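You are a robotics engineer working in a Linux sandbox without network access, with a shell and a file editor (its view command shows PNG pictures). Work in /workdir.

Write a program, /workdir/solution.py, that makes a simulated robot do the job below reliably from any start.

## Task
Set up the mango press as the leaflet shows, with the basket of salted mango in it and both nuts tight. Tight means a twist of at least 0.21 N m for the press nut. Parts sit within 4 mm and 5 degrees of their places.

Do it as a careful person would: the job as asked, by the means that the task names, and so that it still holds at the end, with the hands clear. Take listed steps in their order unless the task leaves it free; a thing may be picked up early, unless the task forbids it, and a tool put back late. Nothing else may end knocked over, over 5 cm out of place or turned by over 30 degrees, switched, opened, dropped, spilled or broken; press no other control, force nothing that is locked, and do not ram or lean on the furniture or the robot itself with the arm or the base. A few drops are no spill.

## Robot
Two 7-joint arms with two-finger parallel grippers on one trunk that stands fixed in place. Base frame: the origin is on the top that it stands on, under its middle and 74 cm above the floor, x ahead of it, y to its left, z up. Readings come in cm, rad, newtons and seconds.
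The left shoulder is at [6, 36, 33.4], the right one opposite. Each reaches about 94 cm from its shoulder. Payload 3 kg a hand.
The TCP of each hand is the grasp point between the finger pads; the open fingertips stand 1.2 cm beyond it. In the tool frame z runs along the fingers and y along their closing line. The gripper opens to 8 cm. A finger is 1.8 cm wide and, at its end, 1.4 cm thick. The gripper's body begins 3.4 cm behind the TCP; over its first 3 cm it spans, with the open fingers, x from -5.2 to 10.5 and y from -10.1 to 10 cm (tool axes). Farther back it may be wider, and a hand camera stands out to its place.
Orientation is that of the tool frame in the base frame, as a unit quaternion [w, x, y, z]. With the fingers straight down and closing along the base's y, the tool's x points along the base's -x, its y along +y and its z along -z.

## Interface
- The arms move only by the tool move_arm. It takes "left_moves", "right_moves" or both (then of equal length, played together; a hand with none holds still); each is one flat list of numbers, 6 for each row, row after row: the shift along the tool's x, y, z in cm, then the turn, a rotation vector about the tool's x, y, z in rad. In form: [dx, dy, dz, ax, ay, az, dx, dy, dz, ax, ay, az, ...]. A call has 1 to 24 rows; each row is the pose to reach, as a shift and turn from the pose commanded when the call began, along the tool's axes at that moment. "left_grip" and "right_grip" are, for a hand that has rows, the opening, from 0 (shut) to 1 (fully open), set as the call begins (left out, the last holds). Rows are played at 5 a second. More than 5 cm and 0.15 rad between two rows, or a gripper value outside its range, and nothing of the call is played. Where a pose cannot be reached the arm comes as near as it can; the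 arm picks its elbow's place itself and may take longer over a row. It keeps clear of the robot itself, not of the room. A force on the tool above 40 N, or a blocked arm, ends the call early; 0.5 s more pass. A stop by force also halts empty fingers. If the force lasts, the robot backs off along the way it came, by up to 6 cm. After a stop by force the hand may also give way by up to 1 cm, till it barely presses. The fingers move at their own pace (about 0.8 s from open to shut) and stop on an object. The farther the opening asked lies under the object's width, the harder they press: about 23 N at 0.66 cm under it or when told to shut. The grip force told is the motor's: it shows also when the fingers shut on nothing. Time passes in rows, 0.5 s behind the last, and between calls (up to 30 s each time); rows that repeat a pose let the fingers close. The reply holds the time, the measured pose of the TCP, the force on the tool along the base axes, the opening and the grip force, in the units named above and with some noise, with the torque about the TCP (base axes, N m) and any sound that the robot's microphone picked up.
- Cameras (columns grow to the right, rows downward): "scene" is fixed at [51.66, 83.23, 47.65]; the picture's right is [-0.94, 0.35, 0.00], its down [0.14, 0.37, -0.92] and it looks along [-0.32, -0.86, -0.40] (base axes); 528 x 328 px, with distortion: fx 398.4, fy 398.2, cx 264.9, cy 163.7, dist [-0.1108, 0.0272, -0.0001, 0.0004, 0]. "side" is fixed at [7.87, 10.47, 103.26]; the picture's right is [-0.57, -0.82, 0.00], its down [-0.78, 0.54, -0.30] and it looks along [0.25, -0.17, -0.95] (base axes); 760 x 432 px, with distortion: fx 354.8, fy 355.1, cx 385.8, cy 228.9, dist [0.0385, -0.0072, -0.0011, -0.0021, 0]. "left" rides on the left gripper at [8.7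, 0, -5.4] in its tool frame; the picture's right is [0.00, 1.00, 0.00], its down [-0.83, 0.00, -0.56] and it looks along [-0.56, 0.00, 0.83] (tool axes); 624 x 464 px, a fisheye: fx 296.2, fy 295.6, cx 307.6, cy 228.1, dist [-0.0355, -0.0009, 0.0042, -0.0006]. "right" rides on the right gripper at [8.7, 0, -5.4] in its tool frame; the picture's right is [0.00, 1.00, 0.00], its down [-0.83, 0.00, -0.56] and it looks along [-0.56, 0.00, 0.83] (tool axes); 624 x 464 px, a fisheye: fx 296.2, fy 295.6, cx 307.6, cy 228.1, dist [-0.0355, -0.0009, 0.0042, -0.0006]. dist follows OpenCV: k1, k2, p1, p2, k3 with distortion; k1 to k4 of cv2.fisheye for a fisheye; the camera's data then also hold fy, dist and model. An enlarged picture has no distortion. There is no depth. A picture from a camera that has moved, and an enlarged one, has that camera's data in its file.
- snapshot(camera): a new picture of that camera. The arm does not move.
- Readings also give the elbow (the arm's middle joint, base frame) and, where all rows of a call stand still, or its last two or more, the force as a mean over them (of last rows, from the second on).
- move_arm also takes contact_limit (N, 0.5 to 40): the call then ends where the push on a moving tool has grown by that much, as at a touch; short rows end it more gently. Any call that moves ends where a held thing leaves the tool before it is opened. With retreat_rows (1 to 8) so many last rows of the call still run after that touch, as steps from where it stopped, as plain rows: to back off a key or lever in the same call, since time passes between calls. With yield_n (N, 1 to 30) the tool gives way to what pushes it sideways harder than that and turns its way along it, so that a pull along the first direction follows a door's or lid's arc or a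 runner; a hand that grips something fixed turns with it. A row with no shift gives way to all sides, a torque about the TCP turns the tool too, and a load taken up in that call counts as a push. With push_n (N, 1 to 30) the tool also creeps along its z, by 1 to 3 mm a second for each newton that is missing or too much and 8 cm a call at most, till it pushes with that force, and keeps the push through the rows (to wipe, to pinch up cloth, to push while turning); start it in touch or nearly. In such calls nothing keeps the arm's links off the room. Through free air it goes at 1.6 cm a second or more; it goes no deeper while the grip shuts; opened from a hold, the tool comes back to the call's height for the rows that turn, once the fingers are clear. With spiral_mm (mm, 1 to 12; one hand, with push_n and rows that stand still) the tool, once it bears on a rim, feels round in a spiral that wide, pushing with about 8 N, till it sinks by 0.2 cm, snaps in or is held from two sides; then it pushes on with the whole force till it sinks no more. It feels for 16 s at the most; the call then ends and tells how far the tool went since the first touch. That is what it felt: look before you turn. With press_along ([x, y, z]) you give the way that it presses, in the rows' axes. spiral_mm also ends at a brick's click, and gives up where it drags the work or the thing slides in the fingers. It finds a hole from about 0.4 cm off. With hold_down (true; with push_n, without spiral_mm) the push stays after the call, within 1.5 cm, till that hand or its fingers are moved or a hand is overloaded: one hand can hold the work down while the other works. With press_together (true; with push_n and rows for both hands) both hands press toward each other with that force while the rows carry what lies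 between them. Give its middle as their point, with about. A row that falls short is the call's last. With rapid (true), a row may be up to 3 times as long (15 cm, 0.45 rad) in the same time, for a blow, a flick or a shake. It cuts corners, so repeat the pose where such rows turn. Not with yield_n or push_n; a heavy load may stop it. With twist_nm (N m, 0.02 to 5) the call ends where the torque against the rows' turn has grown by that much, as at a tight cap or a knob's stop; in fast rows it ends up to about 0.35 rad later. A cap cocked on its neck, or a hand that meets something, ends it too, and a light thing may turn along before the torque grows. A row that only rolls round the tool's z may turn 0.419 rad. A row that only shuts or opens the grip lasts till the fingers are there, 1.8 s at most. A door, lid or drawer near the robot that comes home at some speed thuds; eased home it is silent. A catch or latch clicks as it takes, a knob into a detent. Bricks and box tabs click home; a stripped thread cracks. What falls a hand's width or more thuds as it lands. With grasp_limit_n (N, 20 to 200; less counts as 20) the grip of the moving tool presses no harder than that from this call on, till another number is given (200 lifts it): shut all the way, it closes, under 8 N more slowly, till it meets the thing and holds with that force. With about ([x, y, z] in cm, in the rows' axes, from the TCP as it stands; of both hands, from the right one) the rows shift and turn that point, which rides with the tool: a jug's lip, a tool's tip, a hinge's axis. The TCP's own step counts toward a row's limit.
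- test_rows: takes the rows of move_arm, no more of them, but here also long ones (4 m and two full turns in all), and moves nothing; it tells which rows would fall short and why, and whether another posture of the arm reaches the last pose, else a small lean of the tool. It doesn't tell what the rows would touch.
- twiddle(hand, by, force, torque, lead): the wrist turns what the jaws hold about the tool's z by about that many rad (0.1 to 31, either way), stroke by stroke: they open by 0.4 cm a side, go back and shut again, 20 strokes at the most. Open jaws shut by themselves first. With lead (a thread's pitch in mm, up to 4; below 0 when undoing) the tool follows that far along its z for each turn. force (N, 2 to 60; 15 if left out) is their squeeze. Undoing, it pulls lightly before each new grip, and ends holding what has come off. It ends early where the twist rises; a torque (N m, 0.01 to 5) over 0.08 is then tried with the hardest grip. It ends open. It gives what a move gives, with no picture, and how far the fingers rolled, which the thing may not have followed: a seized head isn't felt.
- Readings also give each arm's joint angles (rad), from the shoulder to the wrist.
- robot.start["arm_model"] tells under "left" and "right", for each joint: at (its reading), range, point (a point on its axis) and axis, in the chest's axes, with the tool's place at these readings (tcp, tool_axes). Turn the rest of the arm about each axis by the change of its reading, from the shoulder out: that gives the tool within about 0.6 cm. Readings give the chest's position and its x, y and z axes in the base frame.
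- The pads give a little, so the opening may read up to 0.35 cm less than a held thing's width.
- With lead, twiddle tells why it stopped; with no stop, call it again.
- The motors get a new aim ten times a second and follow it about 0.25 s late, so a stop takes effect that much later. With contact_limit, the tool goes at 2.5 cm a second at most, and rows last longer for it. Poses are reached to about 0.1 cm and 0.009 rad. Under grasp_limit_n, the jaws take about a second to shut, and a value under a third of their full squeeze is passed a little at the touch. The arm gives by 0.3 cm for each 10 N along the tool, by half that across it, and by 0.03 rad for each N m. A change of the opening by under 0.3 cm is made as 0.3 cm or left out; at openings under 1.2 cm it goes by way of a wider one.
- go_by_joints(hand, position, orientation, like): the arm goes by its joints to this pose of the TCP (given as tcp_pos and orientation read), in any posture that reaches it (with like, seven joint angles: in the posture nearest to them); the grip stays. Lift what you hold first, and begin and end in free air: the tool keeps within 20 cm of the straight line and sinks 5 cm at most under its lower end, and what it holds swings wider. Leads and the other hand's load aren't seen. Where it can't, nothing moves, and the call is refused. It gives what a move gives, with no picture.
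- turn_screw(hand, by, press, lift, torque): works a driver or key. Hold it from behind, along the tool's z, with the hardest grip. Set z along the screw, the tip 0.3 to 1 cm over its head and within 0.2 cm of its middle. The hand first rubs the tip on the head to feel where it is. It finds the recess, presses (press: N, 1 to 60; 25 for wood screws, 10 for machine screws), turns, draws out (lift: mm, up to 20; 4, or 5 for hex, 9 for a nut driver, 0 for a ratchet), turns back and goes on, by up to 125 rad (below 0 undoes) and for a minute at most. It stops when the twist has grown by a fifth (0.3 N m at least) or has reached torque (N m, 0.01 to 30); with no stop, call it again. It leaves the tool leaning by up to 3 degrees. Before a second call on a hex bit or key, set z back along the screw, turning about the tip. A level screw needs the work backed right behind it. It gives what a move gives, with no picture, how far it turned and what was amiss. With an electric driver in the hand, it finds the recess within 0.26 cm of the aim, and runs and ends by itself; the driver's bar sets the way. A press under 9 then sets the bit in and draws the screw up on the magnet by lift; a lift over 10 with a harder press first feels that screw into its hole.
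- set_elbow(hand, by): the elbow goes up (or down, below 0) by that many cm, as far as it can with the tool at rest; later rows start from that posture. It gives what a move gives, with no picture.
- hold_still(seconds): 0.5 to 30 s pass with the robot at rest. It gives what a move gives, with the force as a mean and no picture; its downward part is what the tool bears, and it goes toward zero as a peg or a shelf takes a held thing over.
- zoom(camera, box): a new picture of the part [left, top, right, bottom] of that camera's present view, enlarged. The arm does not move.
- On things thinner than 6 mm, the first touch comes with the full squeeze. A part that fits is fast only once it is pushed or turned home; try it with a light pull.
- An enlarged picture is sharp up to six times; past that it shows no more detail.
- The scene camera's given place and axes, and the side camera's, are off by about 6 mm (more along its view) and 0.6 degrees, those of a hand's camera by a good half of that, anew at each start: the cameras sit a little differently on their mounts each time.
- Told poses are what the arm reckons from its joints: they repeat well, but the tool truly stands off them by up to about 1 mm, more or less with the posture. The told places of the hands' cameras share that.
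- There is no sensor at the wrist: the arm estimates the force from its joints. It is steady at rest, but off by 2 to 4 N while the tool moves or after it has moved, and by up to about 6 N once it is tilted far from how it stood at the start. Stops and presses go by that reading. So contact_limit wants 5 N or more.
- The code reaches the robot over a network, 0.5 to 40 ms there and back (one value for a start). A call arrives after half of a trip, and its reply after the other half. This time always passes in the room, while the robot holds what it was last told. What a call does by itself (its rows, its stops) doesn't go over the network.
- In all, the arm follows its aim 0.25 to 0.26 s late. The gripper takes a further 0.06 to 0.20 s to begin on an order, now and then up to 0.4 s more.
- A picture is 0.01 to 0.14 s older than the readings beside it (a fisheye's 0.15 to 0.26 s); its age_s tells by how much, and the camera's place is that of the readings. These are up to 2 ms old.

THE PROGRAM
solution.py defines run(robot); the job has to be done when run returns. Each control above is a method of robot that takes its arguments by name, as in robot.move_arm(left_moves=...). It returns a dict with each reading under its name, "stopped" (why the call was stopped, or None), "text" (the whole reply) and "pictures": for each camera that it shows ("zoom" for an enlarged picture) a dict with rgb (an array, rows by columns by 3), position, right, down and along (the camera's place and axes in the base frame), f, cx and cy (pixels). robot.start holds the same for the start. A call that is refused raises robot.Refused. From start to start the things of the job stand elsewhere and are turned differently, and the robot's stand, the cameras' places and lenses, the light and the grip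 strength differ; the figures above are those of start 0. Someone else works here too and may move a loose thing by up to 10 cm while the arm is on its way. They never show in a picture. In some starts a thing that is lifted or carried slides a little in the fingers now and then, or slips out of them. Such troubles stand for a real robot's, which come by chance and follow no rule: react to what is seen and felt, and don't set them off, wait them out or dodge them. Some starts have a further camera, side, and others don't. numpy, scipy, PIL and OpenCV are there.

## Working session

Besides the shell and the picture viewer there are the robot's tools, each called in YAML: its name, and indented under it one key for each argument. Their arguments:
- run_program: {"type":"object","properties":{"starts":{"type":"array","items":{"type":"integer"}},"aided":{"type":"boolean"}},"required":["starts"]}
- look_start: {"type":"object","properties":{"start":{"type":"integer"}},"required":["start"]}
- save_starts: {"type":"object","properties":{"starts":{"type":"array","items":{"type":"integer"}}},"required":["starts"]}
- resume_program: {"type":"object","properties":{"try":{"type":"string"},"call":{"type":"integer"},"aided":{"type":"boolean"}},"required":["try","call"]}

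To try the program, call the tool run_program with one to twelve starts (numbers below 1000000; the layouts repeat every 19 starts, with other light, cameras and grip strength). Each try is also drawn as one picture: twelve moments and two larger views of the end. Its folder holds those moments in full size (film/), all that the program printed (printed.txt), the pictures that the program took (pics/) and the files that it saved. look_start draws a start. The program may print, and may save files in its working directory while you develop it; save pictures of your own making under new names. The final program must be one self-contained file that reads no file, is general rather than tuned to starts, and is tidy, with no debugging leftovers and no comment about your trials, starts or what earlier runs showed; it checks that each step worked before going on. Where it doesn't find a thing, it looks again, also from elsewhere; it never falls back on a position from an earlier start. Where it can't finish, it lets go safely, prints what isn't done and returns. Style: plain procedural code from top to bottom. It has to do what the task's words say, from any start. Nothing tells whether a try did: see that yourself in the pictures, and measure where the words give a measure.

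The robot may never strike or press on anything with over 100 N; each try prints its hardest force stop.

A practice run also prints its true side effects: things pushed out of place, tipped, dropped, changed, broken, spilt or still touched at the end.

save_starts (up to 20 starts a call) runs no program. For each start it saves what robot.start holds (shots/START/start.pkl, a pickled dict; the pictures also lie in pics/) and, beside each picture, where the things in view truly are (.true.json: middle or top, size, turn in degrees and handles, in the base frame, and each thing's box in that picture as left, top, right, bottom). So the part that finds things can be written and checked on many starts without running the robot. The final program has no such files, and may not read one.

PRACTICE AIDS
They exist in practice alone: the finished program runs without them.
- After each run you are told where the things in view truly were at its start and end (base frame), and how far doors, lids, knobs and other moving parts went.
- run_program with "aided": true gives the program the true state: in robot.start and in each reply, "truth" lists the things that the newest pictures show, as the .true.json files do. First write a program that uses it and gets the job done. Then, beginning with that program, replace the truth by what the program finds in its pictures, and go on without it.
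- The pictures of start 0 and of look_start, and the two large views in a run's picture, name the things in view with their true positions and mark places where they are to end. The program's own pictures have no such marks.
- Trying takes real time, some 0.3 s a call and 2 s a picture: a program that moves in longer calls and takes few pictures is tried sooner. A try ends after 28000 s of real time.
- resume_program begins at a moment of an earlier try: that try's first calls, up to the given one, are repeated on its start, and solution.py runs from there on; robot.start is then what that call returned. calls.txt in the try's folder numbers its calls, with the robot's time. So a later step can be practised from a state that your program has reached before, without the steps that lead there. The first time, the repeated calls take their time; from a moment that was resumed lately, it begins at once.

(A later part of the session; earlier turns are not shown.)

```bash
cd /workdir; cat src/a_head.py src/b_arm.py
```

```text
"""Sets up the mango press: dish, basket, plate, block, bar, then both nuts tight.

Lengths are in cm, angles in rad, poses are 4 x 4 matrices in the base frame.
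A part's frame lies in the middle of its foot, with z up.
"""
from itertools import product
from types import SimpleNamespace as Record

import cv2
import numpy as np
from scipy.spatial.transform import Rotation

DEG = np.pi / 180
HANDS = ("left", "right")
SIDE = {"left": 1, "right": -1}
SHOULDER = {"left": np.array([6.0, 36.0, 33.4]), "right": np.array([6.0, -36.0, 33.4])}
WRIST = 20.7
ROWS = 24
FLIP = np.diag([-1.0, 1.0, -1.0, 1.0])

BOARD_TOP = 0.8
POST = 7.8
POST_TOP = 16.5
PITCH_MM = 1.25
NUT_SEAT = 15.4
# The twist asked of the wrist: 0.21 N m at the nut, plus the friction in the arm's joints.
TIGHT_NM = 0.28

# A shape is a list of tiers: (x, y, size, bottom, top). The size is a radius or a
# pair of half lengths.
SHAPES = {
    "board": [(0, 0, (12.0, 33.0), 0, 0.8)],
    "bed": [(0, 0, (6.6, 10.8), 0.05, 2.6)]
    + [(0, y, *tier) for y in (-POST, POST) for tier in ((0.8, 2.6, 12.97), (0.4, 12.97, 15.6))],
    "dish": [(0, 0, 5.2, 0.25, 2.57)],
    "basket": [(0, 0, 4.0, 0.05, 6.95)],
    "plate": [(0, 0, 3.6, 0.12, 0.8), (0, 0, 1.1, 0.8, 2.82)],
    "block": [(0, 0, 2.0, 0.05, 4.36), (0, 0, 0.6, 4.4, 5.25)],
    "bar": [(0, 0, (9.8, 1.4), 0, 1.6)],
    "nut": [(0, 0, 1.47, 0.4, 1.38)],
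    "upturned nut": [(0, 0, 1.5, 0.08, 0.92), (0, 0, 0.88, 1.05, 1.36)],
}

# Further edges on top faces: (x, y, size, z).
MARKS = {
    "dish": [(0, 0, 5.0, 2.6)],
    "basket": [(0, 0, 3.75, 7.0)],
    "plate": [(0, 0, 0.9, 3.0)],
    "block": [(0, 0, 0.4, 5.4)],
    "bar": [(-POST, 0, 0.55, 1.6), (0, 0, 0.7, 1.6), (POST, 0, 0.55, 1.6)],
    "nut": [(0, 0, 0.42, 1.38)],
    "upturned nut": [(0, 0, 0.5, 1.36)],
}

# The colour seen from above: the ranges of its hue (degrees from red) and its saturation.
GREY, BROWN = ((-180, 180), (0, 0.18)), ((15, 54), (0.14, 2))
TINTS = {"board": GREY, "bed": GREY, "dish": GREY, "basket": ((72, 150), (0.2, 2)),
         "plate": ((52, 71), (0.24, 2)), "block": BROWN, "bar": BROWN, "nut": ((66, 100), (0.2, 2))}

# How each part is taken and set down.
#   grip: height of the grasp point over its foot
#   width: of the part between the pads
#   offsets: of its middle from the grasp point, along the tool's x and y
#   leans, yaw_step: the leans of the hand and the step between its yaws at the pick, in degrees
#   yaws: of the hand at the press, in degrees
#   entry, seat: height of its foot where it meets the press and where it comes to rest
PARTS = {
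    "dish": Record(height=2.6, grip=2.1, width=0.3, offsets=[(0, 5.1), (0, -5.1)],
                   leans=(0,), yaw_step=15, yaws=(-105, -90, -75, 75, 90, 105), entry=3.4, seat=2.9),
    "basket": Record(height=7.0, grip=6.5, width=0.3, offsets=[(0, 3.88), (0, -3.88)],
                     leans=(0,), yaw_step=15, yaws=(-105, -90, -75, 75, 90, 105), entry=4.6, seat=3.3),
    "plate": Record(height=3.0, grip=2.5, width=2.2, offsets=[(0, 0)],
                    leans=(0, -10, 10, -20, 20), yaw_step=15, yaws=(-130, -50, 50, 130), entry=10.3, seat=8.5),
    "block": Record(height=5.4, grip=3.6, width=4.0, offsets=[(0, 0)],
                    leans=(0, -12, 12, -24, 24), yaw_step=15, yaws=(-130, -50, 50, 130), entry=11.5, seat=9.3),
    "bar": Record(height=1.6, grip=1.4, width=2.8, offsets=[(x, 0) for x in (0, -3, 3, -5.5, 5.5, -8, 8)],
                  leans=(0, -8, 8, -14, 14), yaw_step=180, yaws=(-90, 90), entry=POST_TOP, seat=13.8),
    "nut": Record(height=1.4, grip=1.35, width=2.9, offsets=[(0, 0)],
                  leans=range(-30, 31, 10), yaw_step=5, yaws=range(-180, 180, 30), entry=POST_TOP, seat=16.1),
}


class Trouble(Exception):
    """A step cannot be finished."""


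# ---------------------------------------------------------------- geometry

def frame(x=0.0, y=0.0, z=0.0, yaw=0.0):
    c, s = np.cos(yaw), np.sin(yaw)
    return np.array([[c, -s, 0, x], [s, c, 0, y], [0, 0, 1, z], [0, 0, 0, 1]])


def nudge(shift_and_turn):
    pose = frame(*shift_and_turn[:3])
    pose[:3, :3] = Rotation.from_rotvec(shift_and_turn[3:]).as_matrix()
    return pose


def inverse(pose):
    return np.linalg.inv(pose)


def apply(pose, points):
    return points @ pose[:3, :3].T + pose[:3, 3]


def turn_of(pose):
    return Rotation.from_matrix(pose[:3, :3]).as_rotvec()


def yaw_of(pose):
    return np.arctan2(pose[1, 0], pose[0, 0])


def tilt_of(pose):
    return np.arccos(min(1.0, abs(pose[2, 2])))


def wrap(angle):
    return (angle + np.pi) % (2 * np.pi) - np.pi


def apart(a, b):
    """Level distance between two poses."""
    return np.linalg.norm(a[:2, 3] - b[:2, 3])


def at_height(pose, z):
    return frame(z=z - pose[2, 3]) @ pose


def drawn_back(pose, z):
    """The tool's pose, moved along its own axis to that height."""
    return pose @ frame(z=(z - pose[2, 3]) / pose[2, 2])


def outline(size, spacing):
    """Points round a circle or a rectangle, and their outward normals."""
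    if np.isscalar(size):
        count = 4 * max(3, round(np.pi * size / 2 / spacing))
        angles = (np.arange(count) + 0.5) * 2 * np.pi / count
        normals = np.stack([np.cos(angles), np.sin(angles), 0 * angles], -1)
        return size * normals, normals
    points, normals = [], []
    for axis in (0, 1):
        count = max(3, round(2 * size[1 - axis] / spacing))
        for sign in (-1, 1):
            normal = sign * np.eye(3)[axis]
            for along in ((np.arange(count) + 0.5) * 2 / count - 1) * size[1 - axis]:
                points.append(size[axis] * normal + along * np.eye(3)[1 - axis])
                normals.append(normal)
    return np.array(points), np.array(normals)


# ---------------------------------------------------------------- moving the arms

def call(job, control, **arguments):
    reply = getattr(job.robot, control)(**arguments)
    if "left_tcp_pos" in reply:
        job.readings = reply
    return reply


def tool(job, hand):
    w, x, y, z = job.readings[hand + "_orientation"]
    pose = frame(*job.readings[hand + "_tcp_pos"])
    pose[:3, :3] = Rotation.from_quat([x, y, z, w]).as_matrix()
    return pose


def opening(job, hand):
    return job.readings[hand + "_opening"]


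def azimuth(hand, pose):
    x, y = pose[:2, 3] - SHOULDER[hand][:2]
    return np.arctan2(y, x)


def wrist_turn(hand, pose):
    """How far the last joint stands from the middle of its range at this pose."""
    return wrap(yaw_of(pose @ FLIP) - azimuth(hand, pose) + SIDE[hand] * 45 * DEG)


def upright_joints(hand, pose):
    """The joint angles that reach this pose with the elbow straight up."""
    out = np.linalg.norm(pose[:2, 3] - SHOULDER[hand][:2]) - 8.8
    up = pose[2, 3] + WRIST - SHOULDER[hand][2]
    span = np.hypot(out, up)
    lean = np.arctan2(out, up) - np.arccos(np.clip((span ** 2 - 476) / (65.4 * span), -1, 1))
    bend = np.arccos(np.clip((span ** 2 - 2614) / 2570, -1, 1))
    shoulder, elbow = lean - 0.255, bend + 0.467
    return [-SIDE[hand] * azimuth(hand, pose), shoulder, 0.0, elbow, 0.0, np.pi - shoulder - elbow,
            SIDE[hand] * wrist_turn(hand, pose) - 45 * DEG]


def between(hand, start, goal, step, turn_step=0.13):
    """Poses along the straight way, turning the way that the wrist's range allows."""
    spin = (azimuth(hand, goal) + wrist_turn(hand, goal)
            - azimuth(hand, start) - wrist_turn(hand, start))
    lean = turn_of(frame(yaw=-spin) @ goal @ inverse(start))
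    shift = goal[:3, 3] - start[:3, 3]
    count = 1 + int(max(np.linalg.norm(shift) / step, (abs(spin) + np.linalg.norm(lean)) / turn_step))
    poses = []
    for t in np.arange(1, count + 1) / count:
        pose = frame(yaw=t * spin) @ nudge(np.r_[0, 0, 0, t * lean]) @ start
        pose[:3, 3] = start[:3, 3] + t * shift
        poses.append(pose)
    return poses


def rows_for(start, poses):
    rows, last = [], np.zeros(3)
    for pose in poses:
        relative = inverse(start) @ pose
        turn = turn_of(relative)
        if np.linalg.norm(turn - last) > np.pi:
            turn = turn - 2 * np.pi * turn / np.linalg.norm(turn)
        rows += [float(value) for value in (*relative[:3, 3], *turn)]
        last = turn
    return rows


def play(job, hand, poses, **options):
    """Runs through the poses in one call; tells why the arm stopped early, or None."""
    return call(job, "move_arm", **{hand + "_moves": rows_for(tool(job, hand), poses)}, **options)["stopped"]


def move(job, hand, goal, step=3.0, **options):
    """Goes straight to the goal; tells why the arm stopped early, or None."""
    for _ in range(6):
        poses = between(hand, tool(job, hand), goal, step)
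        stopped = play(job, hand, poses[:ROWS], **options)
        if stopped:
            return stopped
        if len(poses) <= ROWS:
            break
    return "the arm fell short" if np.linalg.norm(tool(job, hand)[:3, 3] - goal[:3, 3]) > 0.7 else None


def roll(job, hand, angle):
    """Turns the hand briskly about its own axis."""
    angles = np.linspace(0, angle, 2 + int(abs(angle) / 0.41))[1:]
    rows = [float(value) for each in angles for value in (0, 0, 0, 0, 0, each)]
    return call(job, "move_arm", **{hand + "_moves": rows})["stopped"]


def unwind(job, hand):
    """Rolls the hand till its last joint is in the middle of its range."""
    return roll(job, hand, SIDE[hand] * (job.readings[hand + "_joint angles"][6] + 45 * DEG))


def settle(job, hand, goal):
    """Takes out what is left of the error after a move."""
    for _ in range(3):
        error = inverse(tool(job, hand)) @ goal
        if np.linalg.norm(error[:3, 3]) < 0.03 and np.linalg.norm(turn_of(error)) < 0.003:
            break
        stopped = move(job, hand, goal, step=0.5)
        if stopped:
            return stopped
    return None


def set_jaws(job, hand, width, force=200):
    """Opens or shuts the fingers where the hand stands, with that force at the most."""
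    order = {hand + "_moves": [0.0] * 6, hand + "_grip": float(np.clip(width / 8, 0, 1))}
    call(job, "move_arm", grasp_limit_n=force, **order)


def rise(job, hand, z, step=2.0):
    here = tool(job, hand)
    return move(job, hand, drawn_back(here, z), step) if here[2, 3] < z - 0.5 else None


def swing_to(job, hand, goal, posture):
    """Goes to the goal by the joints, into the posture nearest to this one."""
    x, y, z, w = Rotation.from_matrix(goal[:3, :3]).as_quat().tolist()
    try:
        return call(job, "go_by_joints", hand=hand, position=goal[:3, 3].tolist(), orientation=[w, x, y, z],
                    like=[float(angle) for angle in posture])["stopped"]
    except job.robot.Refused:
        return "the arm has no way there"


def straighten_elbow(job, hand):
    """An elbow that has swung aside would swing out farther as the arm draws back."""
    way = azimuth(hand, tool(job, hand) @ frame(z=-WRIST))
    x, y, _ = job.readings[hand + "_elbow"] - SHOULDER[hand]
    if abs(y * np.cos(way) - x * np.sin(way)) < (4 if hand == "right" else 10):
        return None
    stopped = rise(job, hand, TRAVEL + 6)
    if not stopped and swing_to(job, hand, tool(job, hand), upright_joints(hand, tool(job, hand))):
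        return call(job, "set_elbow", hand=hand, by=20)["stopped"]
    return stopped


def travel(job, hand, goal, step=3.5):
    """Takes the empty hand over the press to a pose in free air."""
    return rise(job, hand, TRAVEL) or straighten_elbow(job, hand) or move(job, hand, goal, step)


def must(stopped, doing):
    if stopped:
        raise Trouble(f"while {doing}: {stopped.split(';')[0]}")


def pointing_down(x, y, z, yaw):
    return frame(x, y, z, yaw) @ FLIP


def aside(hand):
    return pointing_down(58, 26 * SIDE[hand], 39, 0)


def other(hand):
    return "left" if hand == "right" else "right"


# ---------------------------------------------------------------- planning

TRAVEL = 21.0


def carry_height(name):
    return max(TRAVEL, POST_TOP + 2.0 + PARTS[name].grip)


def free_width(name):
    return PARTS[name].width + 2.0


def obstacles(job, but=None):
    """Points on all that the hand has to keep clear of."""
    things = [("bed", job.bed)] + job.loose + [(name, job.bed @ pose) for name, pose in job.built]
    points = [apply(pose, outline(size, 0.5)[0] + [x, y, z])
              for name, pose in things if pose is not but
              for x, y, size, bottom, top in SHAPES[name] for z in np.arange(top, bottom, -3)]
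    if but is not None and but[2, 3] < BOARD_TOP / 2:
        points.append(apply(job.board, outline(SHAPES["board"][0][2], 0.5)[0] + [0, 0, BOARD_TOP]))
    y, z = (grid.ravel() for grid in np.meshgrid(np.arange(-36.0, 37), np.arange(0.0, 27)))
    leaflet = apply(job.board, np.stack([12.8 + 0.53 * z, y, z], -1))
    mast = [outline(size, 0.5)[0] + [0, 0, z] for size, z in ((5.8, 6), ((7.8, 2.4), 12), (2.0, 20), (2.0, 30))]
    return np.vstack(points + mast + [leaflet])


def clearance(hand, pose, width, points):
    """The least gap between those points and the hand and wrist at this pose."""
    in_hand = apply(inverse(pose), points)
    in_arm = apply(frame(yaw=azimuth(hand, pose) - yaw_of(pose @ FLIP)), in_hand)
    in_finger = np.where([False, True, False], np.abs(in_hand) - width / 2, in_hand)
    # Each piece: its range in x and in y, a rounding, and how far it reaches along z.
    pieces = [
        (in_finger, (-0.9, 0.9), (-1.0, 1.4), 0, 1.2),
        (in_finger, (-1.2, 1.2), (-1.0, 2.8), 0, -0.6),
        (in_hand, (-2.6, 2.6), (-10.2, 10.2), 0, -3.4),
        (in_hand, (0.0, 10.6), (-1.7, 1.7), 0, -3.4),
        (in_hand, (-5.3, 0.0), (-1.7, 1.7), 0, -4.5),
        (in_hand, (0.0, 0.0), (0.0, 4.2), 5.0, -9.0),
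        (in_arm, (0.0, 10.0), (-3.0, 3.0), 5.5, -15.0),
    ]
    gaps = []
    for local, (x0, x1), (y0, y1), rounding, low in pieces:
        beyond = np.maximum(np.maximum([x0, y0] - local[:, :2], local[:, :2] - [x1, y1]), 0)
        gaps.append(np.maximum(np.linalg.norm(beyond, axis=1) - rounding, local[:, 2] - low).min())
    return min(gaps)


def elbow_is_free(job, hand, pose):
    """The right elbow must not lean back toward the wall beside the table."""
    lean = 32.7 * np.sin(upright_joints(hand, pose)[1] + 0.255)
    return hand == "left" or lean * np.sin(azimuth(hand, pose)) > job.board[1, 3] - 12.5


def in_reach(job, hand, waypoints):
    start = last = tool(job, hand)
    if last[2, 3] < TRAVEL - 0.5:
        waypoints = [drawn_back(last, TRAVEL)] + waypoints
    poses = []
    for pose in waypoints:
        if abs(wrist_turn(hand, pose)) > 155 * DEG:
            return False
        if not all(elbow_is_free(job, hand, on_way) for on_way in between(hand, last, pose, 5.0, 9.0)):
            return False
        poses += between(hand, last, pose, 99.0, 1.5)
        last = pose
    try:
        reply = call(job, "test_rows", **{hand + "_moves": rows_for(start, poses)})
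    except job.robot.Refused:
        return False
    return "fall short" not in reply["text"]


def awkwardness(hand, pose, width, points):
    """A cost for working at this pose; infinite where the hand has no room."""
    room = clearance(hand, pose, width, points)
    if room < 0.4:
        return np.inf
    distance = np.linalg.norm((pose @ frame(z=-WRIST))[:2, 3] - SHOULDER[hand][:2])
    return (4 / min(room, 3.0) + (wrist_turn(hand, pose) / (100 * DEG)) ** 2
            + max(0, 36 - distance, distance - 66) / 3 + 10 * (distance < 32))


def plan_carry(job, name, place, seat):
    """Chooses the hand, its hold on the part, and its yaw at both ends of the way."""
    part, width, height = PARTS[name], free_width(name), carry_height(name)
    points = obstacles(job, but=place)
    choices = {hand: [] for hand in HANDS}
    for hand in HANDS:
        for (x, y), lean in product(part.offsets, part.leans):
            grip = part.grip + 1.2 * (np.cos(lean * DEG) - 1) + 0.9 * abs(np.sin(lean * DEG))
            hold = nudge([0, 0, 0, 0, lean * DEG, 0]) @ frame(x, y, grip) @ FLIP
            rests = [job.bed @ frame(*seat[:3, 3], yaw * DEG) @ inverse(hold) for yaw in part.yaws]
            rest_cost = [awkwardness(hand, pose, width, points[points[:, 2] > pose[2, 3]]) for pose in rests]
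            for yaw in np.arange(0, 360, part.yaw_step) * DEG:
                grasp = place @ frame(yaw=yaw) @ inverse(hold)
                cost = awkwardness(hand, grasp, width, points) + x ** 2 / 12 + abs(lean) / 5 + (hand != job.hand) / 2
                cost += 10 * sum(hand == by and np.abs(pose - grasp).max() < 0.5 for by, pose in job.barred)
                for rest, extra, rest_yaw in zip(rests, rest_cost, part.yaws):
                    swing = abs(wrap(rest_yaw * DEG - yaw - yaw_of(place))) * (3 if name == "bar" else 0.2)
                    if cost + extra < np.inf:
                        choices[hand].append(Record(cost=cost + extra + swing, name=name, hand=hand, hold=hold,
                                                    grasp=grasp, rest=rest, seat=frame(*seat[:3, 3], rest_yaw * DEG)))
    for hand in sorted(HANDS, key=lambda hand: min([c.cost for c in choices[hand]], default=np.inf)):
        if choices[hand]:
            take_turn(job, hand)
        failed = []
        for choice in sorted(choices[hand], key=lambda choice: choice.cost):
            if any(pose is choice.grasp or pose is choice.rest for pose in failed):
                continue
            above = drawn_back(choice.grasp, height)
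            if not in_reach(job, hand, [above, choice.grasp]):
                failed.append(choice.grasp)
            elif not in_reach(job, hand, [above, at_height(choice.rest, height), choice.rest]):
                failed.append(choice.rest)
            else:
                return choice
    job.loose = []
    raise Trouble(f"neither hand can get at the {name}")


def take_turn(job, hand):
    """Makes this the working hand; the other one waits aside."""
    idle = other(hand)
    if np.linalg.norm(tool(job, idle)[:3, 3] - aside(idle)[:3, 3]) > 1:
        must(travel(job, idle, aside(idle)), f"taking the {idle} arm aside")
    job.hand = hand


def go_to(job, options):
    """Takes the first hand that can follow its waypoints to the first of them, and names it."""
    for hand, waypoints in options:
        take_turn(job, hand)
        if in_reach(job, hand, waypoints) and not travel(job, hand, waypoints[0]):
            return hand
    return None
```

```bash
cd /workdir; cat src/d_job.py; cat src/t_flip.py
```

```text
# ---------------------------------------------------------------- finding the way about

def survey(job, inward=0):
    """Both hands look along the board, each from its own end."""
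    for hand in (job.hand, other(job.hand)):
        vantage = pointing_down(44, (27 - inward) * SIDE[hand], 34, -90 * DEG * SIDE[hand])
        must(travel(job, hand, vantage), "going to look at the board")
    return [look(job, hand) for hand in HANDS]


def tune_camera(job, hand, first_view):
    """Looks at the bed from three more sides and learns how this hand's camera sits."""
    views = [first_view]
    for yaw, z, ahead in ((30, 22, 1), (-60, 30, -2), (-150, 22, 1)):
        vantage = job.bed @ pointing_down(0, 0, z - BOARD_TOP, yaw * DEG * SIDE[hand]) @ frame(ahead)
        if go_to(job, [(hand, [vantage])]):
            views.append(look(job, hand))
    mount, bed, board, support = calibrate(views, job.bed, job.board)
    if len(views) < 3 or support < 0.55:
        return False
    job.mount[hand], job.bed, job.board = job.mount[hand] @ mount, bed, board
    first_view.eye = first_view.eye @ mount
    return True


def get_bearings(job):
    """Finds the board and the bed and tunes both cameras. Gives two views of the board."""
    for hand in HANDS:
        must(rise(job, hand, 34, 3.0), "raising the hands")
    for inward in (0, 7, -5):
        views = survey(job, inward)
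        board, bed = find_base(views, "board"), find_base(views, "bed")
        if board is not None and bed is not None:
            job.board, job.bed = board, bed
            if tune_camera(job, "right", views[1]) and tune_camera(job, "left", views[0]):
                return views
    raise Trouble("the press bed was not found")


def overlaps(name, pose, things):
    """Whether a part at this pose would take up room that one of those things has."""
    feet, sky = apply(pose, top_face(name)) * [1, 1, 0], frame(*pose[:2, 3], 1000)
    return any(behind(feet, sky, SHAPES[kind], there, 0).mean() > (0.05 if kind == name else 0.25)
               for kind, there in things)


def take_stock(job, views):
    """Lists the loose parts that these views show. Tells whether all of them showed well."""
    job.loose, complete = [], True
    for name in ("basket", "plate", "bar", "dish", "block", "nut"):
        wanted = (2 if name == "nut" else 1) - sum(name == built for built, _ in job.built)
        hits = [hit for view in views if wanted for hit in find(job, view, name, standing(job) + job.loose)]
        for pose, sure in sorted(hits, key=lambda hit: -hit[1]):
            if wanted and sure > SURE and not overlaps(name, pose, job.loose):
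                job.loose.append((name, pose))
                wanted -= 1
                complete &= sure > SURE + 0.08
        complete &= not wanted
    return complete


def search(job, views):
    """Takes stock, and looks from further places as long as a part is missing."""
    for x, y, yaw in ((2, -17, 0), (2, 17, 0), (0, -8, -90), (0, 8, 90)):
        if take_stock(job, views):
            return
        vantage = job.board @ pointing_down(x, y, 30, yaw * DEG)
        hands = sorted(HANDS, key=lambda hand: awkwardness(hand, vantage, 8, obstacles(job)))
        hand = go_to(job, [(hand, [vantage]) for hand in hands])
        if hand:
            views = views + [look(job, hand)]
    take_stock(job, views)


def place_of(job, name):
    if all(name != loose for loose, _ in job.loose):
        search(job, survey(job))
    for loose, pose in job.loose:
        if name == loose:
            return pose
    raise Trouble(f"the {name} was not found")


# ---------------------------------------------------------------- picking up

def aim_grasp(job, plan):
    """Looks at the part from where the hand is and lays the grasp on it."""
    name, place = plan.name, place_of(job, plan.name)
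    view = look(job, plan.hand)
    job.loose = [thing for thing in job.loose if thing[1] is not place]
    screens = standing(job) + job.loose
    pose, sure = locate(job, view, name, place, screens, 0.25)
    for elsewhere, surer in find(job, view, name, screens):
        if surer > sure + 0.1 and not overlaps(name, elsewhere, job.loose):
            pose, sure = elsewhere, surer
    if sure < SURE:
        raise Trouble(f"the {name} is no longer where it was")
    if np.dot(pose[:, 0], place[:, 0]) < 0:
        pose = pose @ frame(yaw=np.pi)
    job.loose.insert(0, (name, pose))
    if apart(pose, place) > 0.7 or np.linalg.norm(turn_of(pose @ inverse(place))) > 5 * DEG:
        raise Trouble(f"the {name} has been moved")
    plan.grasp = pose @ inverse(place) @ plan.grasp


def go_down(job, plan, goal):
    stopped = move(job, plan.hand, goal, 0.5, contact_limit=9) or settle(job, plan.hand, goal)
    if stopped:
        job.barred.append((plan.hand, plan.grasp))
        job.loose = []
    must(stopped, f"reaching for the {plan.name}")


def grips(job, hand, name):
    width = PARTS[name].width
    return max(0.04, width - 0.5) < opening(job, hand) < width + 0.4


def pick_up(job, name, seat):
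    part = PARTS[name]
    plan = plan_carry(job, name, place_of(job, name), seat)
    hand = plan.hand
    stopped = travel(job, hand, drawn_back(plan.grasp, carry_height(name)))
    if stopped:
        job.barred.append((hand, plan.grasp))
    must(stopped, f"going to the {name}")
    set_jaws(job, hand, free_width(name))
    aim_grasp(job, plan)
    go_down(job, plan, plan.grasp @ frame(z=part.grip - part.height - 2.5))
    aim_grasp(job, plan)
    go_down(job, plan, plan.grasp)
    job.carried, plan.place = plan, job.loose.pop(0)[1]
    set_jaws(job, hand, 0)
    if not grips(job, hand, name):
        raise Trouble(f"the fingers did not close on the {name}")
    must(rise(job, hand, carry_height(name), 1.5), f"lifting the {name}")
    if name == "nut" and is_upturned(look(job, hand), plan.hold):
        turn_over(job, plan)
        raise Trouble("the nut lay upside down")
    return plan


def free_spot(job, hand, hold):
    """A plan to stand the held nut on a clear part of the board."""
    points = obstacles(job)
    places = [job.board @ frame(x, y * SIDE[hand], BOARD_TOP, yaw * DEG)
              for x, y, yaw in product((-3, 3), (19, 24), (-45, 0, 45))]
    place = min(places, key=lambda place: awkwardness(hand, place @ inverse(hold), free_width("nut"), points))
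    return Record(name="nut", hand=hand, hold=hold, place=place, grasp=place @ inverse(hold))


def turn_over(job, plan):
    """Passes an upturned nut to the other hand, which takes it from the far side.

    The hands meet level and face to face over the press, with their fingers crosswise.
    """
    giver, taker, width = plan.hand, other(plan.hand), free_width("nut")
    spin, last_joint = {"left": 135 * DEG, "right": -45 * DEG}, {"left": 1.43, "right": -0.14}
    holds = {giver: plan.hold, taker: frame(z=0.3) @ FLIP}
    meets = {hand: nudge([40, 0, 34, -SIDE[hand] * 90 * DEG, 0, 0]) @ frame(yaw=spin[hand]) @ inverse(holds[hand])
             for hand in HANDS}
    waits = {hand: pointing_down(44, 20 * SIDE[hand], 34, 0) for hand in HANDS}
    set_jaws(job, taker, width)
    stopped = rise(job, giver, 30)
    for hand in (giver, taker):
        level = [0.3, -0.3, 0.0, 2.77, 1.7, 1.45, last_joint[hand]]
        stopped = stopped or travel(job, hand, waits[hand]) or swing_to(job, hand, meets[hand] @ frame(z=-9), level)
    for hand in (giver, taker):
        stopped = stopped or move(job, hand, meets[hand], 0.5, contact_limit=9) or settle(job, hand, meets[hand])
    if not stopped:
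        set_jaws(job, taker, 0)
        if grips(job, taker, "nut"):
            job.hand, job.carried = taker, free_spot(job, taker, frame(z=PARTS["nut"].height) @ holds[taker])
        set_jaws(job, other(job.hand), width)
    for hand in (other(job.hand), job.hand):
        if tilt_of(tool(job, hand)) > 45 * DEG:
            move(job, hand, meets[hand] @ frame(z=-9), 1.0)
            swing_to(job, hand, waits[hand], upright_joints(hand, waits[hand]))
    take_turn(job, job.hand)


def let_go(job):
    """Puts back what the working hand still holds, and takes the hand up."""
    plan, hand = job.carried, job.hand
    if plan:
        call(job, "hold_still", seconds=1.5)
        here = tool(job, hand)
        if opening(job, hand) > 0.04 and np.linalg.norm(here[:3, 3] - plan.grasp[:3, 3]) > 0.5:
            height = max(carry_height(plan.name), here[2, 3])
            if apart(here, drawn_back(plan.grasp, here[2, 3])) > 1:
                move(job, hand, at_height(here, height), 1.0)
                move(job, hand, drawn_back(plan.grasp, height), 2.0)
            move(job, hand, plan.grasp, 0.5, contact_limit=8)
        set_jaws(job, hand, free_width(plan.name))
        job.carried = None
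        job.loose.insert(0, (plan.name, plan.place))
    rise(job, hand, TRAVEL)


# ---------------------------------------------------------------- building

def tool_for(job, plan, foot):
    """Where the tool has to be for the held part to stand over its seat with its foot at this height."""
    return frame(z=foot - PARTS[plan.name].seat) @ job.bed @ plan.seat @ inverse(plan.hold)


def line_up(job, plan):
    """Measures the held part and the press in one picture. Tells how far the press has moved."""
    view, before = look(job, plan.hand), job.bed
    plan.hold, support = see_held(view, plan.name, plan.hold)
    if opening(job, plan.hand) < 0.04 or support < SURE:
        raise Trouble(f"the {plan.name} does not lie in the fingers as it should")
    if not track_press(job, view, [(plan.name, view.tool @ plan.hold)]):
        raise Trouble("the press cannot be made out")
    return apart(job.bed, before)


def is_home(job, plan):
    """Whether the held part has come down to its seat. The press may hide much of it by now."""
    hold, support = see_held(look(job, plan.hand), plan.name, plan.hold)
    if support > 0.45:
        plan.hold = hold
    return (tool(job, plan.hand) @ plan.hold)[2, 3] < PARTS[plan.name].seat + 0.3


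def lower_home(job, plan):
    """Carries the part over its seat and lowers it till it rests there."""
    name, hand, part = plan.name, plan.hand, PARTS[plan.name]
    doing, high, low = f"bringing the {name} to the press", carry_height(name) - part.grip, part.entry + 0.8
    # The bar would hide the press from the camera, so it halts beside it for the pictures.
    beside = frame(6.0 if name == "bar" else 0)
    for attempt in range(4):
        must(move(job, hand, at_height(tool(job, hand), carry_height(name)), 1.0), doing)
        must(move(job, hand, beside @ tool_for(job, plan, high), 2.5), doing)
        line_up(job, plan)
        must(move(job, hand, beside @ tool_for(job, plan, high), 1.0), doing)
        if (move(job, hand, beside @ tool_for(job, plan, low), 0.5, contact_limit=9) or line_up(job, plan) > 0.5
                or move(job, hand, tool_for(job, plan, low), 0.5, contact_limit=9)):
            continue
        must(settle(job, hand, tool_for(job, plan, part.entry + 0.4)), doing)
        move(job, hand, tool_for(job, plan, part.seat - 0.35), 0.2, contact_limit=8)
        if is_home(job, plan):
            return
        if attempt:
            down = [float(value) for value in -tool(job, hand)[2, :3]]
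            call(job, "move_arm", **{hand + "_moves": [0.0] * 12}, push_n=7, spiral_mm=3, press_along=down)
            if is_home(job, plan):
                return
    raise Trouble(f"the {name} did not go into its place")


def set_down(job, plan):
    lower_home(job, plan)
    set_jaws(job, plan.hand, PARTS[plan.name].width + 1.2)
    job.carried = None
    must(rise(job, plan.hand, max(TRAVEL, tool(job, plan.hand)[2, 3] + 5)), f"leaving the {plan.name}")


def sits_well(job, name, seat):
    """Whether the part shows on its seat, from where the hand is or else from two other sides."""
    if shows_seated(job, look(job, job.hand), name, seat):
        return True
    for yaw in (50, -50):
        vantage = pointing_down(*(job.bed @ seat)[:2, 3], TRAVEL + 3, yaw * DEG)
        hand = go_to(job, [(hand, [vantage]) for hand in (job.hand, other(job.hand))])
        if hand and shows_seated(job, look(job, hand), name, seat):
            return True
    return False


def run_down(job, hand, grip):
    """Turns the nut on by a few turns. Tells whether the twist rose to that of a tight nut."""
    must(move(job, hand, grip, 0.4, contact_limit=8) or settle(job, hand, grip), "reaching for the nut on its post")
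    stopped = call(job, "twiddle", hand=hand, by=17.5, lead=PITCH_MM, torque=TIGHT_NM)["stopped"] or ""
    set_jaws(job, hand, free_width("nut"))
    must(unwind(job, hand), "turning the open hand back")
    if "hold nothing" in stopped:
        raise Trouble("the nut has come off its post")
    return "twist" in stopped


def snug_up(job, hand, grip):
    """Adds a margin with quick strokes, which pass on more twist than slow ones before the pads slip."""
    for stroke in range(6):
        start = grip @ frame(yaw=-0.17 * stroke)
        must(move(job, hand, start) or settle(job, hand, start), "reaching for the nut on its post")
        set_jaws(job, hand, 0, force=30)
        stopped = roll(job, hand, 2.0)
        set_jaws(job, hand, free_width("nut"))
        must(stopped or unwind(job, hand), "snugging the nut up")


def tighten(job, start):
    """Screws the nut down from the top of its post till it is felt tight. Gives its pose there."""
    seat = at_height(start, NUT_SEAT - BOARD_TOP)

    def grip(hand, z=NUT_SEAT + 1.9):
        axis = job.bed @ seat
        return pointing_down(*axis[:2, 3], z, azimuth(hand, axis) - SIDE[hand] * 60 * DEG)

    hand = go_to(job, [(hand, [grip(hand, TRAVEL), grip(hand)]) for hand in (job.hand, other(job.hand))])
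    if not hand:
        raise Trouble("neither hand can get at the nut on its post")
    set_jaws(job, hand, free_width("nut"))
    track_press(job, look(job, hand), [("nut", job.bed @ start)])
    must(settle(job, hand, grip(hand, TRAVEL)), "reaching for the nut on its post")
    felt_tight = any(run_down(job, hand, grip(hand)) for _ in range(6))
    if felt_tight:
        snug_up(job, hand, grip(hand))
    must(rise(job, hand, TRAVEL, 1.0), "leaving the nut")
    if not (felt_tight and sits_well(job, "nut", seat)):
        raise Trouble("the nut did not come down tight")
    return seat


def build(job, name, y):
    """Puts one part on the press, with fresh tries where something goes wrong."""
    seat, brought = frame(0, y, PARTS[name].seat - BOARD_TOP, 90 * DEG), False
    for tries_left in range(11, -1, -1):
        try:
            if not (brought and sits_well(job, name, seat)):
                plan = pick_up(job, name, seat)
                brought = True
                set_down(job, plan)
                if not sits_well(job, name, seat):
                    raise Trouble(f"the {name} does not sit in its place")
            job.built.append((name, tighten(job, seat) if name == "nut" else seat))
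            return
        except (Trouble, job.robot.Refused) as trouble:
            if not tries_left:
                raise
            print(f"Trying the {name} again: {trouble}.")
            let_go(job)


def run(robot):
    job = Record(robot=robot, readings=robot.start, hand="left", mount={hand: np.eye(4) for hand in HANDS},
                 board=None, bed=None, loose=[], built=[], barred=[], carried=None)
    steps = [("dish", 0), ("basket", 0), ("plate", 0), ("block", 0), ("bar", 0), ("nut", POST), ("nut", -POST)]
    try:
        search(job, get_bearings(job))
        for name, y in steps:
            build(job, name, y)
        print("The mango press is set up, and both nuts are tight.")
    except (Trouble, robot.Refused) as trouble:
        let_go(job)
        print(f"Stopped: {trouble}. Not done: {', '.join(name for name, _ in steps[len(job.built):])}.")
    travel(job, job.hand, aside(job.hand))

def restore(robot,run,i):
    l=pickle.load(open(f'/workdir/runs/{run}/log.pkl','rb'))
    mount={h:[e['mount'] for e in l[:i] if e['hand']==h][-1] for h in HANDS}
    e=l[i-1]
    return Record(robot=robot,readings=robot.start,hand=e['hand'],mount=mount,board=e['board'],bed=e['bed'],loose=e['loose'],built=e['built'],barred=[],carried=e['plan'] and Record(**e['plan']))
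def run(robot):
    job=restore(robot,'032_start69',66); plan=job.carried
    call(job,'hold_still',seconds=0.5)
    print(is_upturned(look(job,job.hand),plan.hold))
    _sj=set_jaws
    def sj(job,hand,w,force=200):
        _sj(job,hand,w,force)
        if tilt_of(tool(job,hand))>1: look(job,hand); say('jaws',hand,w,opening(job,hand),[(r2(tool(job,h)[:3,3]),job.readings[h+'_wrist_force']) for h in HANDS])
    globals()['set_jaws']=sj
    turn_over(job,plan); let_go(job)
    # and back again, from the other side
    globals()['is_upturned']=lambda *a:True
    try: pick_up(job,'nut',frame(0,-POST,15.3))
    except Trouble as t: print(t); let_go(job)
    look(job,job.hand)
```

```bash
cd /workdir; ls runs/034_start69 runs/034_start69/pics | tail -40; tail -45 runs/034_start69/calls.txt | cut -c1-220; cat runs/034_start69/printed.txt; cat mont.py
```

```text
runs/034_start69:
calls.txt
film
film.png
log.pkl
log.txt
pics
printed.txt
solution.py

runs/034_start69/pics:
540_left.json
540_left.png
557_right.json
557_right.png
560_left.json
560_left.png
580_right.json
580_right.png
582_right.json
582_right.png
488 919.2 s move_arm
489 920.3 s hold_still
490 921.3 s hold_still
491 921.3 s snapshot
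492 922.1 s move_arm
493 923.7 s move_arm
494 926.6 s move_arm
495 930.3 s go_by_joints
496 931.8 s move_arm
497 934.9 s go_by_joints
498 939.2 s move_arm
499 939.9 s move_arm
500 940.7 s move_arm
501 941.4 s move_arm
502 945.5 s move_arm
503 946.3 s move_arm
504 947.0 s move_arm
505 947.8 s move_arm
506 948.9 s move_arm
507 949.9 s hold_still
508 950.0 s snapshot
509 952.0 s move_arm
510 953.0 s hold_still
511 953.0 s snapshot
512 955.4 s move_arm
513 958.4 s go_by_joints
514 961.0 s move_arm
515 964.0 s go_by_joints
516 965.7 s move_arm
517 967.7 s hold_still
518 968.5 s move_arm
519 969.5 s move_arm
520 974.8 s move_arm
521 980.2 s move_arm
522 983.9 s move_arm
523 985.0 s move_arm
524 987.6 s move_arm
525 989.2 s test_rows
526 989.2 s test_rows
527 990.1 s move_arm
528 990.9 s move_arm
529 991.9 s hold_still
530 991.9 s snapshot
531 993.5 s hold_still
532 993.5 s snapshot
True
the nut has been moved
import cv2,numpy as np,sys
d=sys.argv[1]; n=int(sys.argv[2]); names=sys.argv[3:]
ims=[]
for a in names:
    im=cv2.imread(f'{d}/{a}.png')
    if im is None: im=np.zeros((624,624,3),np.uint8)
    im=np.ascontiguousarray(im[::-1,::-1])
    im=cv2.copyMakeBorder(im,0,max(0,624-im.shape[0]),0,max(0,624-im.shape[1]),0)[:624,:624].copy()
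    cv2.putText(im,a,(5,20),0,0.7,(0,255,255),2); ims.append(im)
while len(ims)%n: ims.append(np.zeros_like(ims[0]))
cv2.imwrite('m.png',np.vstack([np.hstack(ims[i:i+n]) for i in range(0,len(ims),n)]))
```

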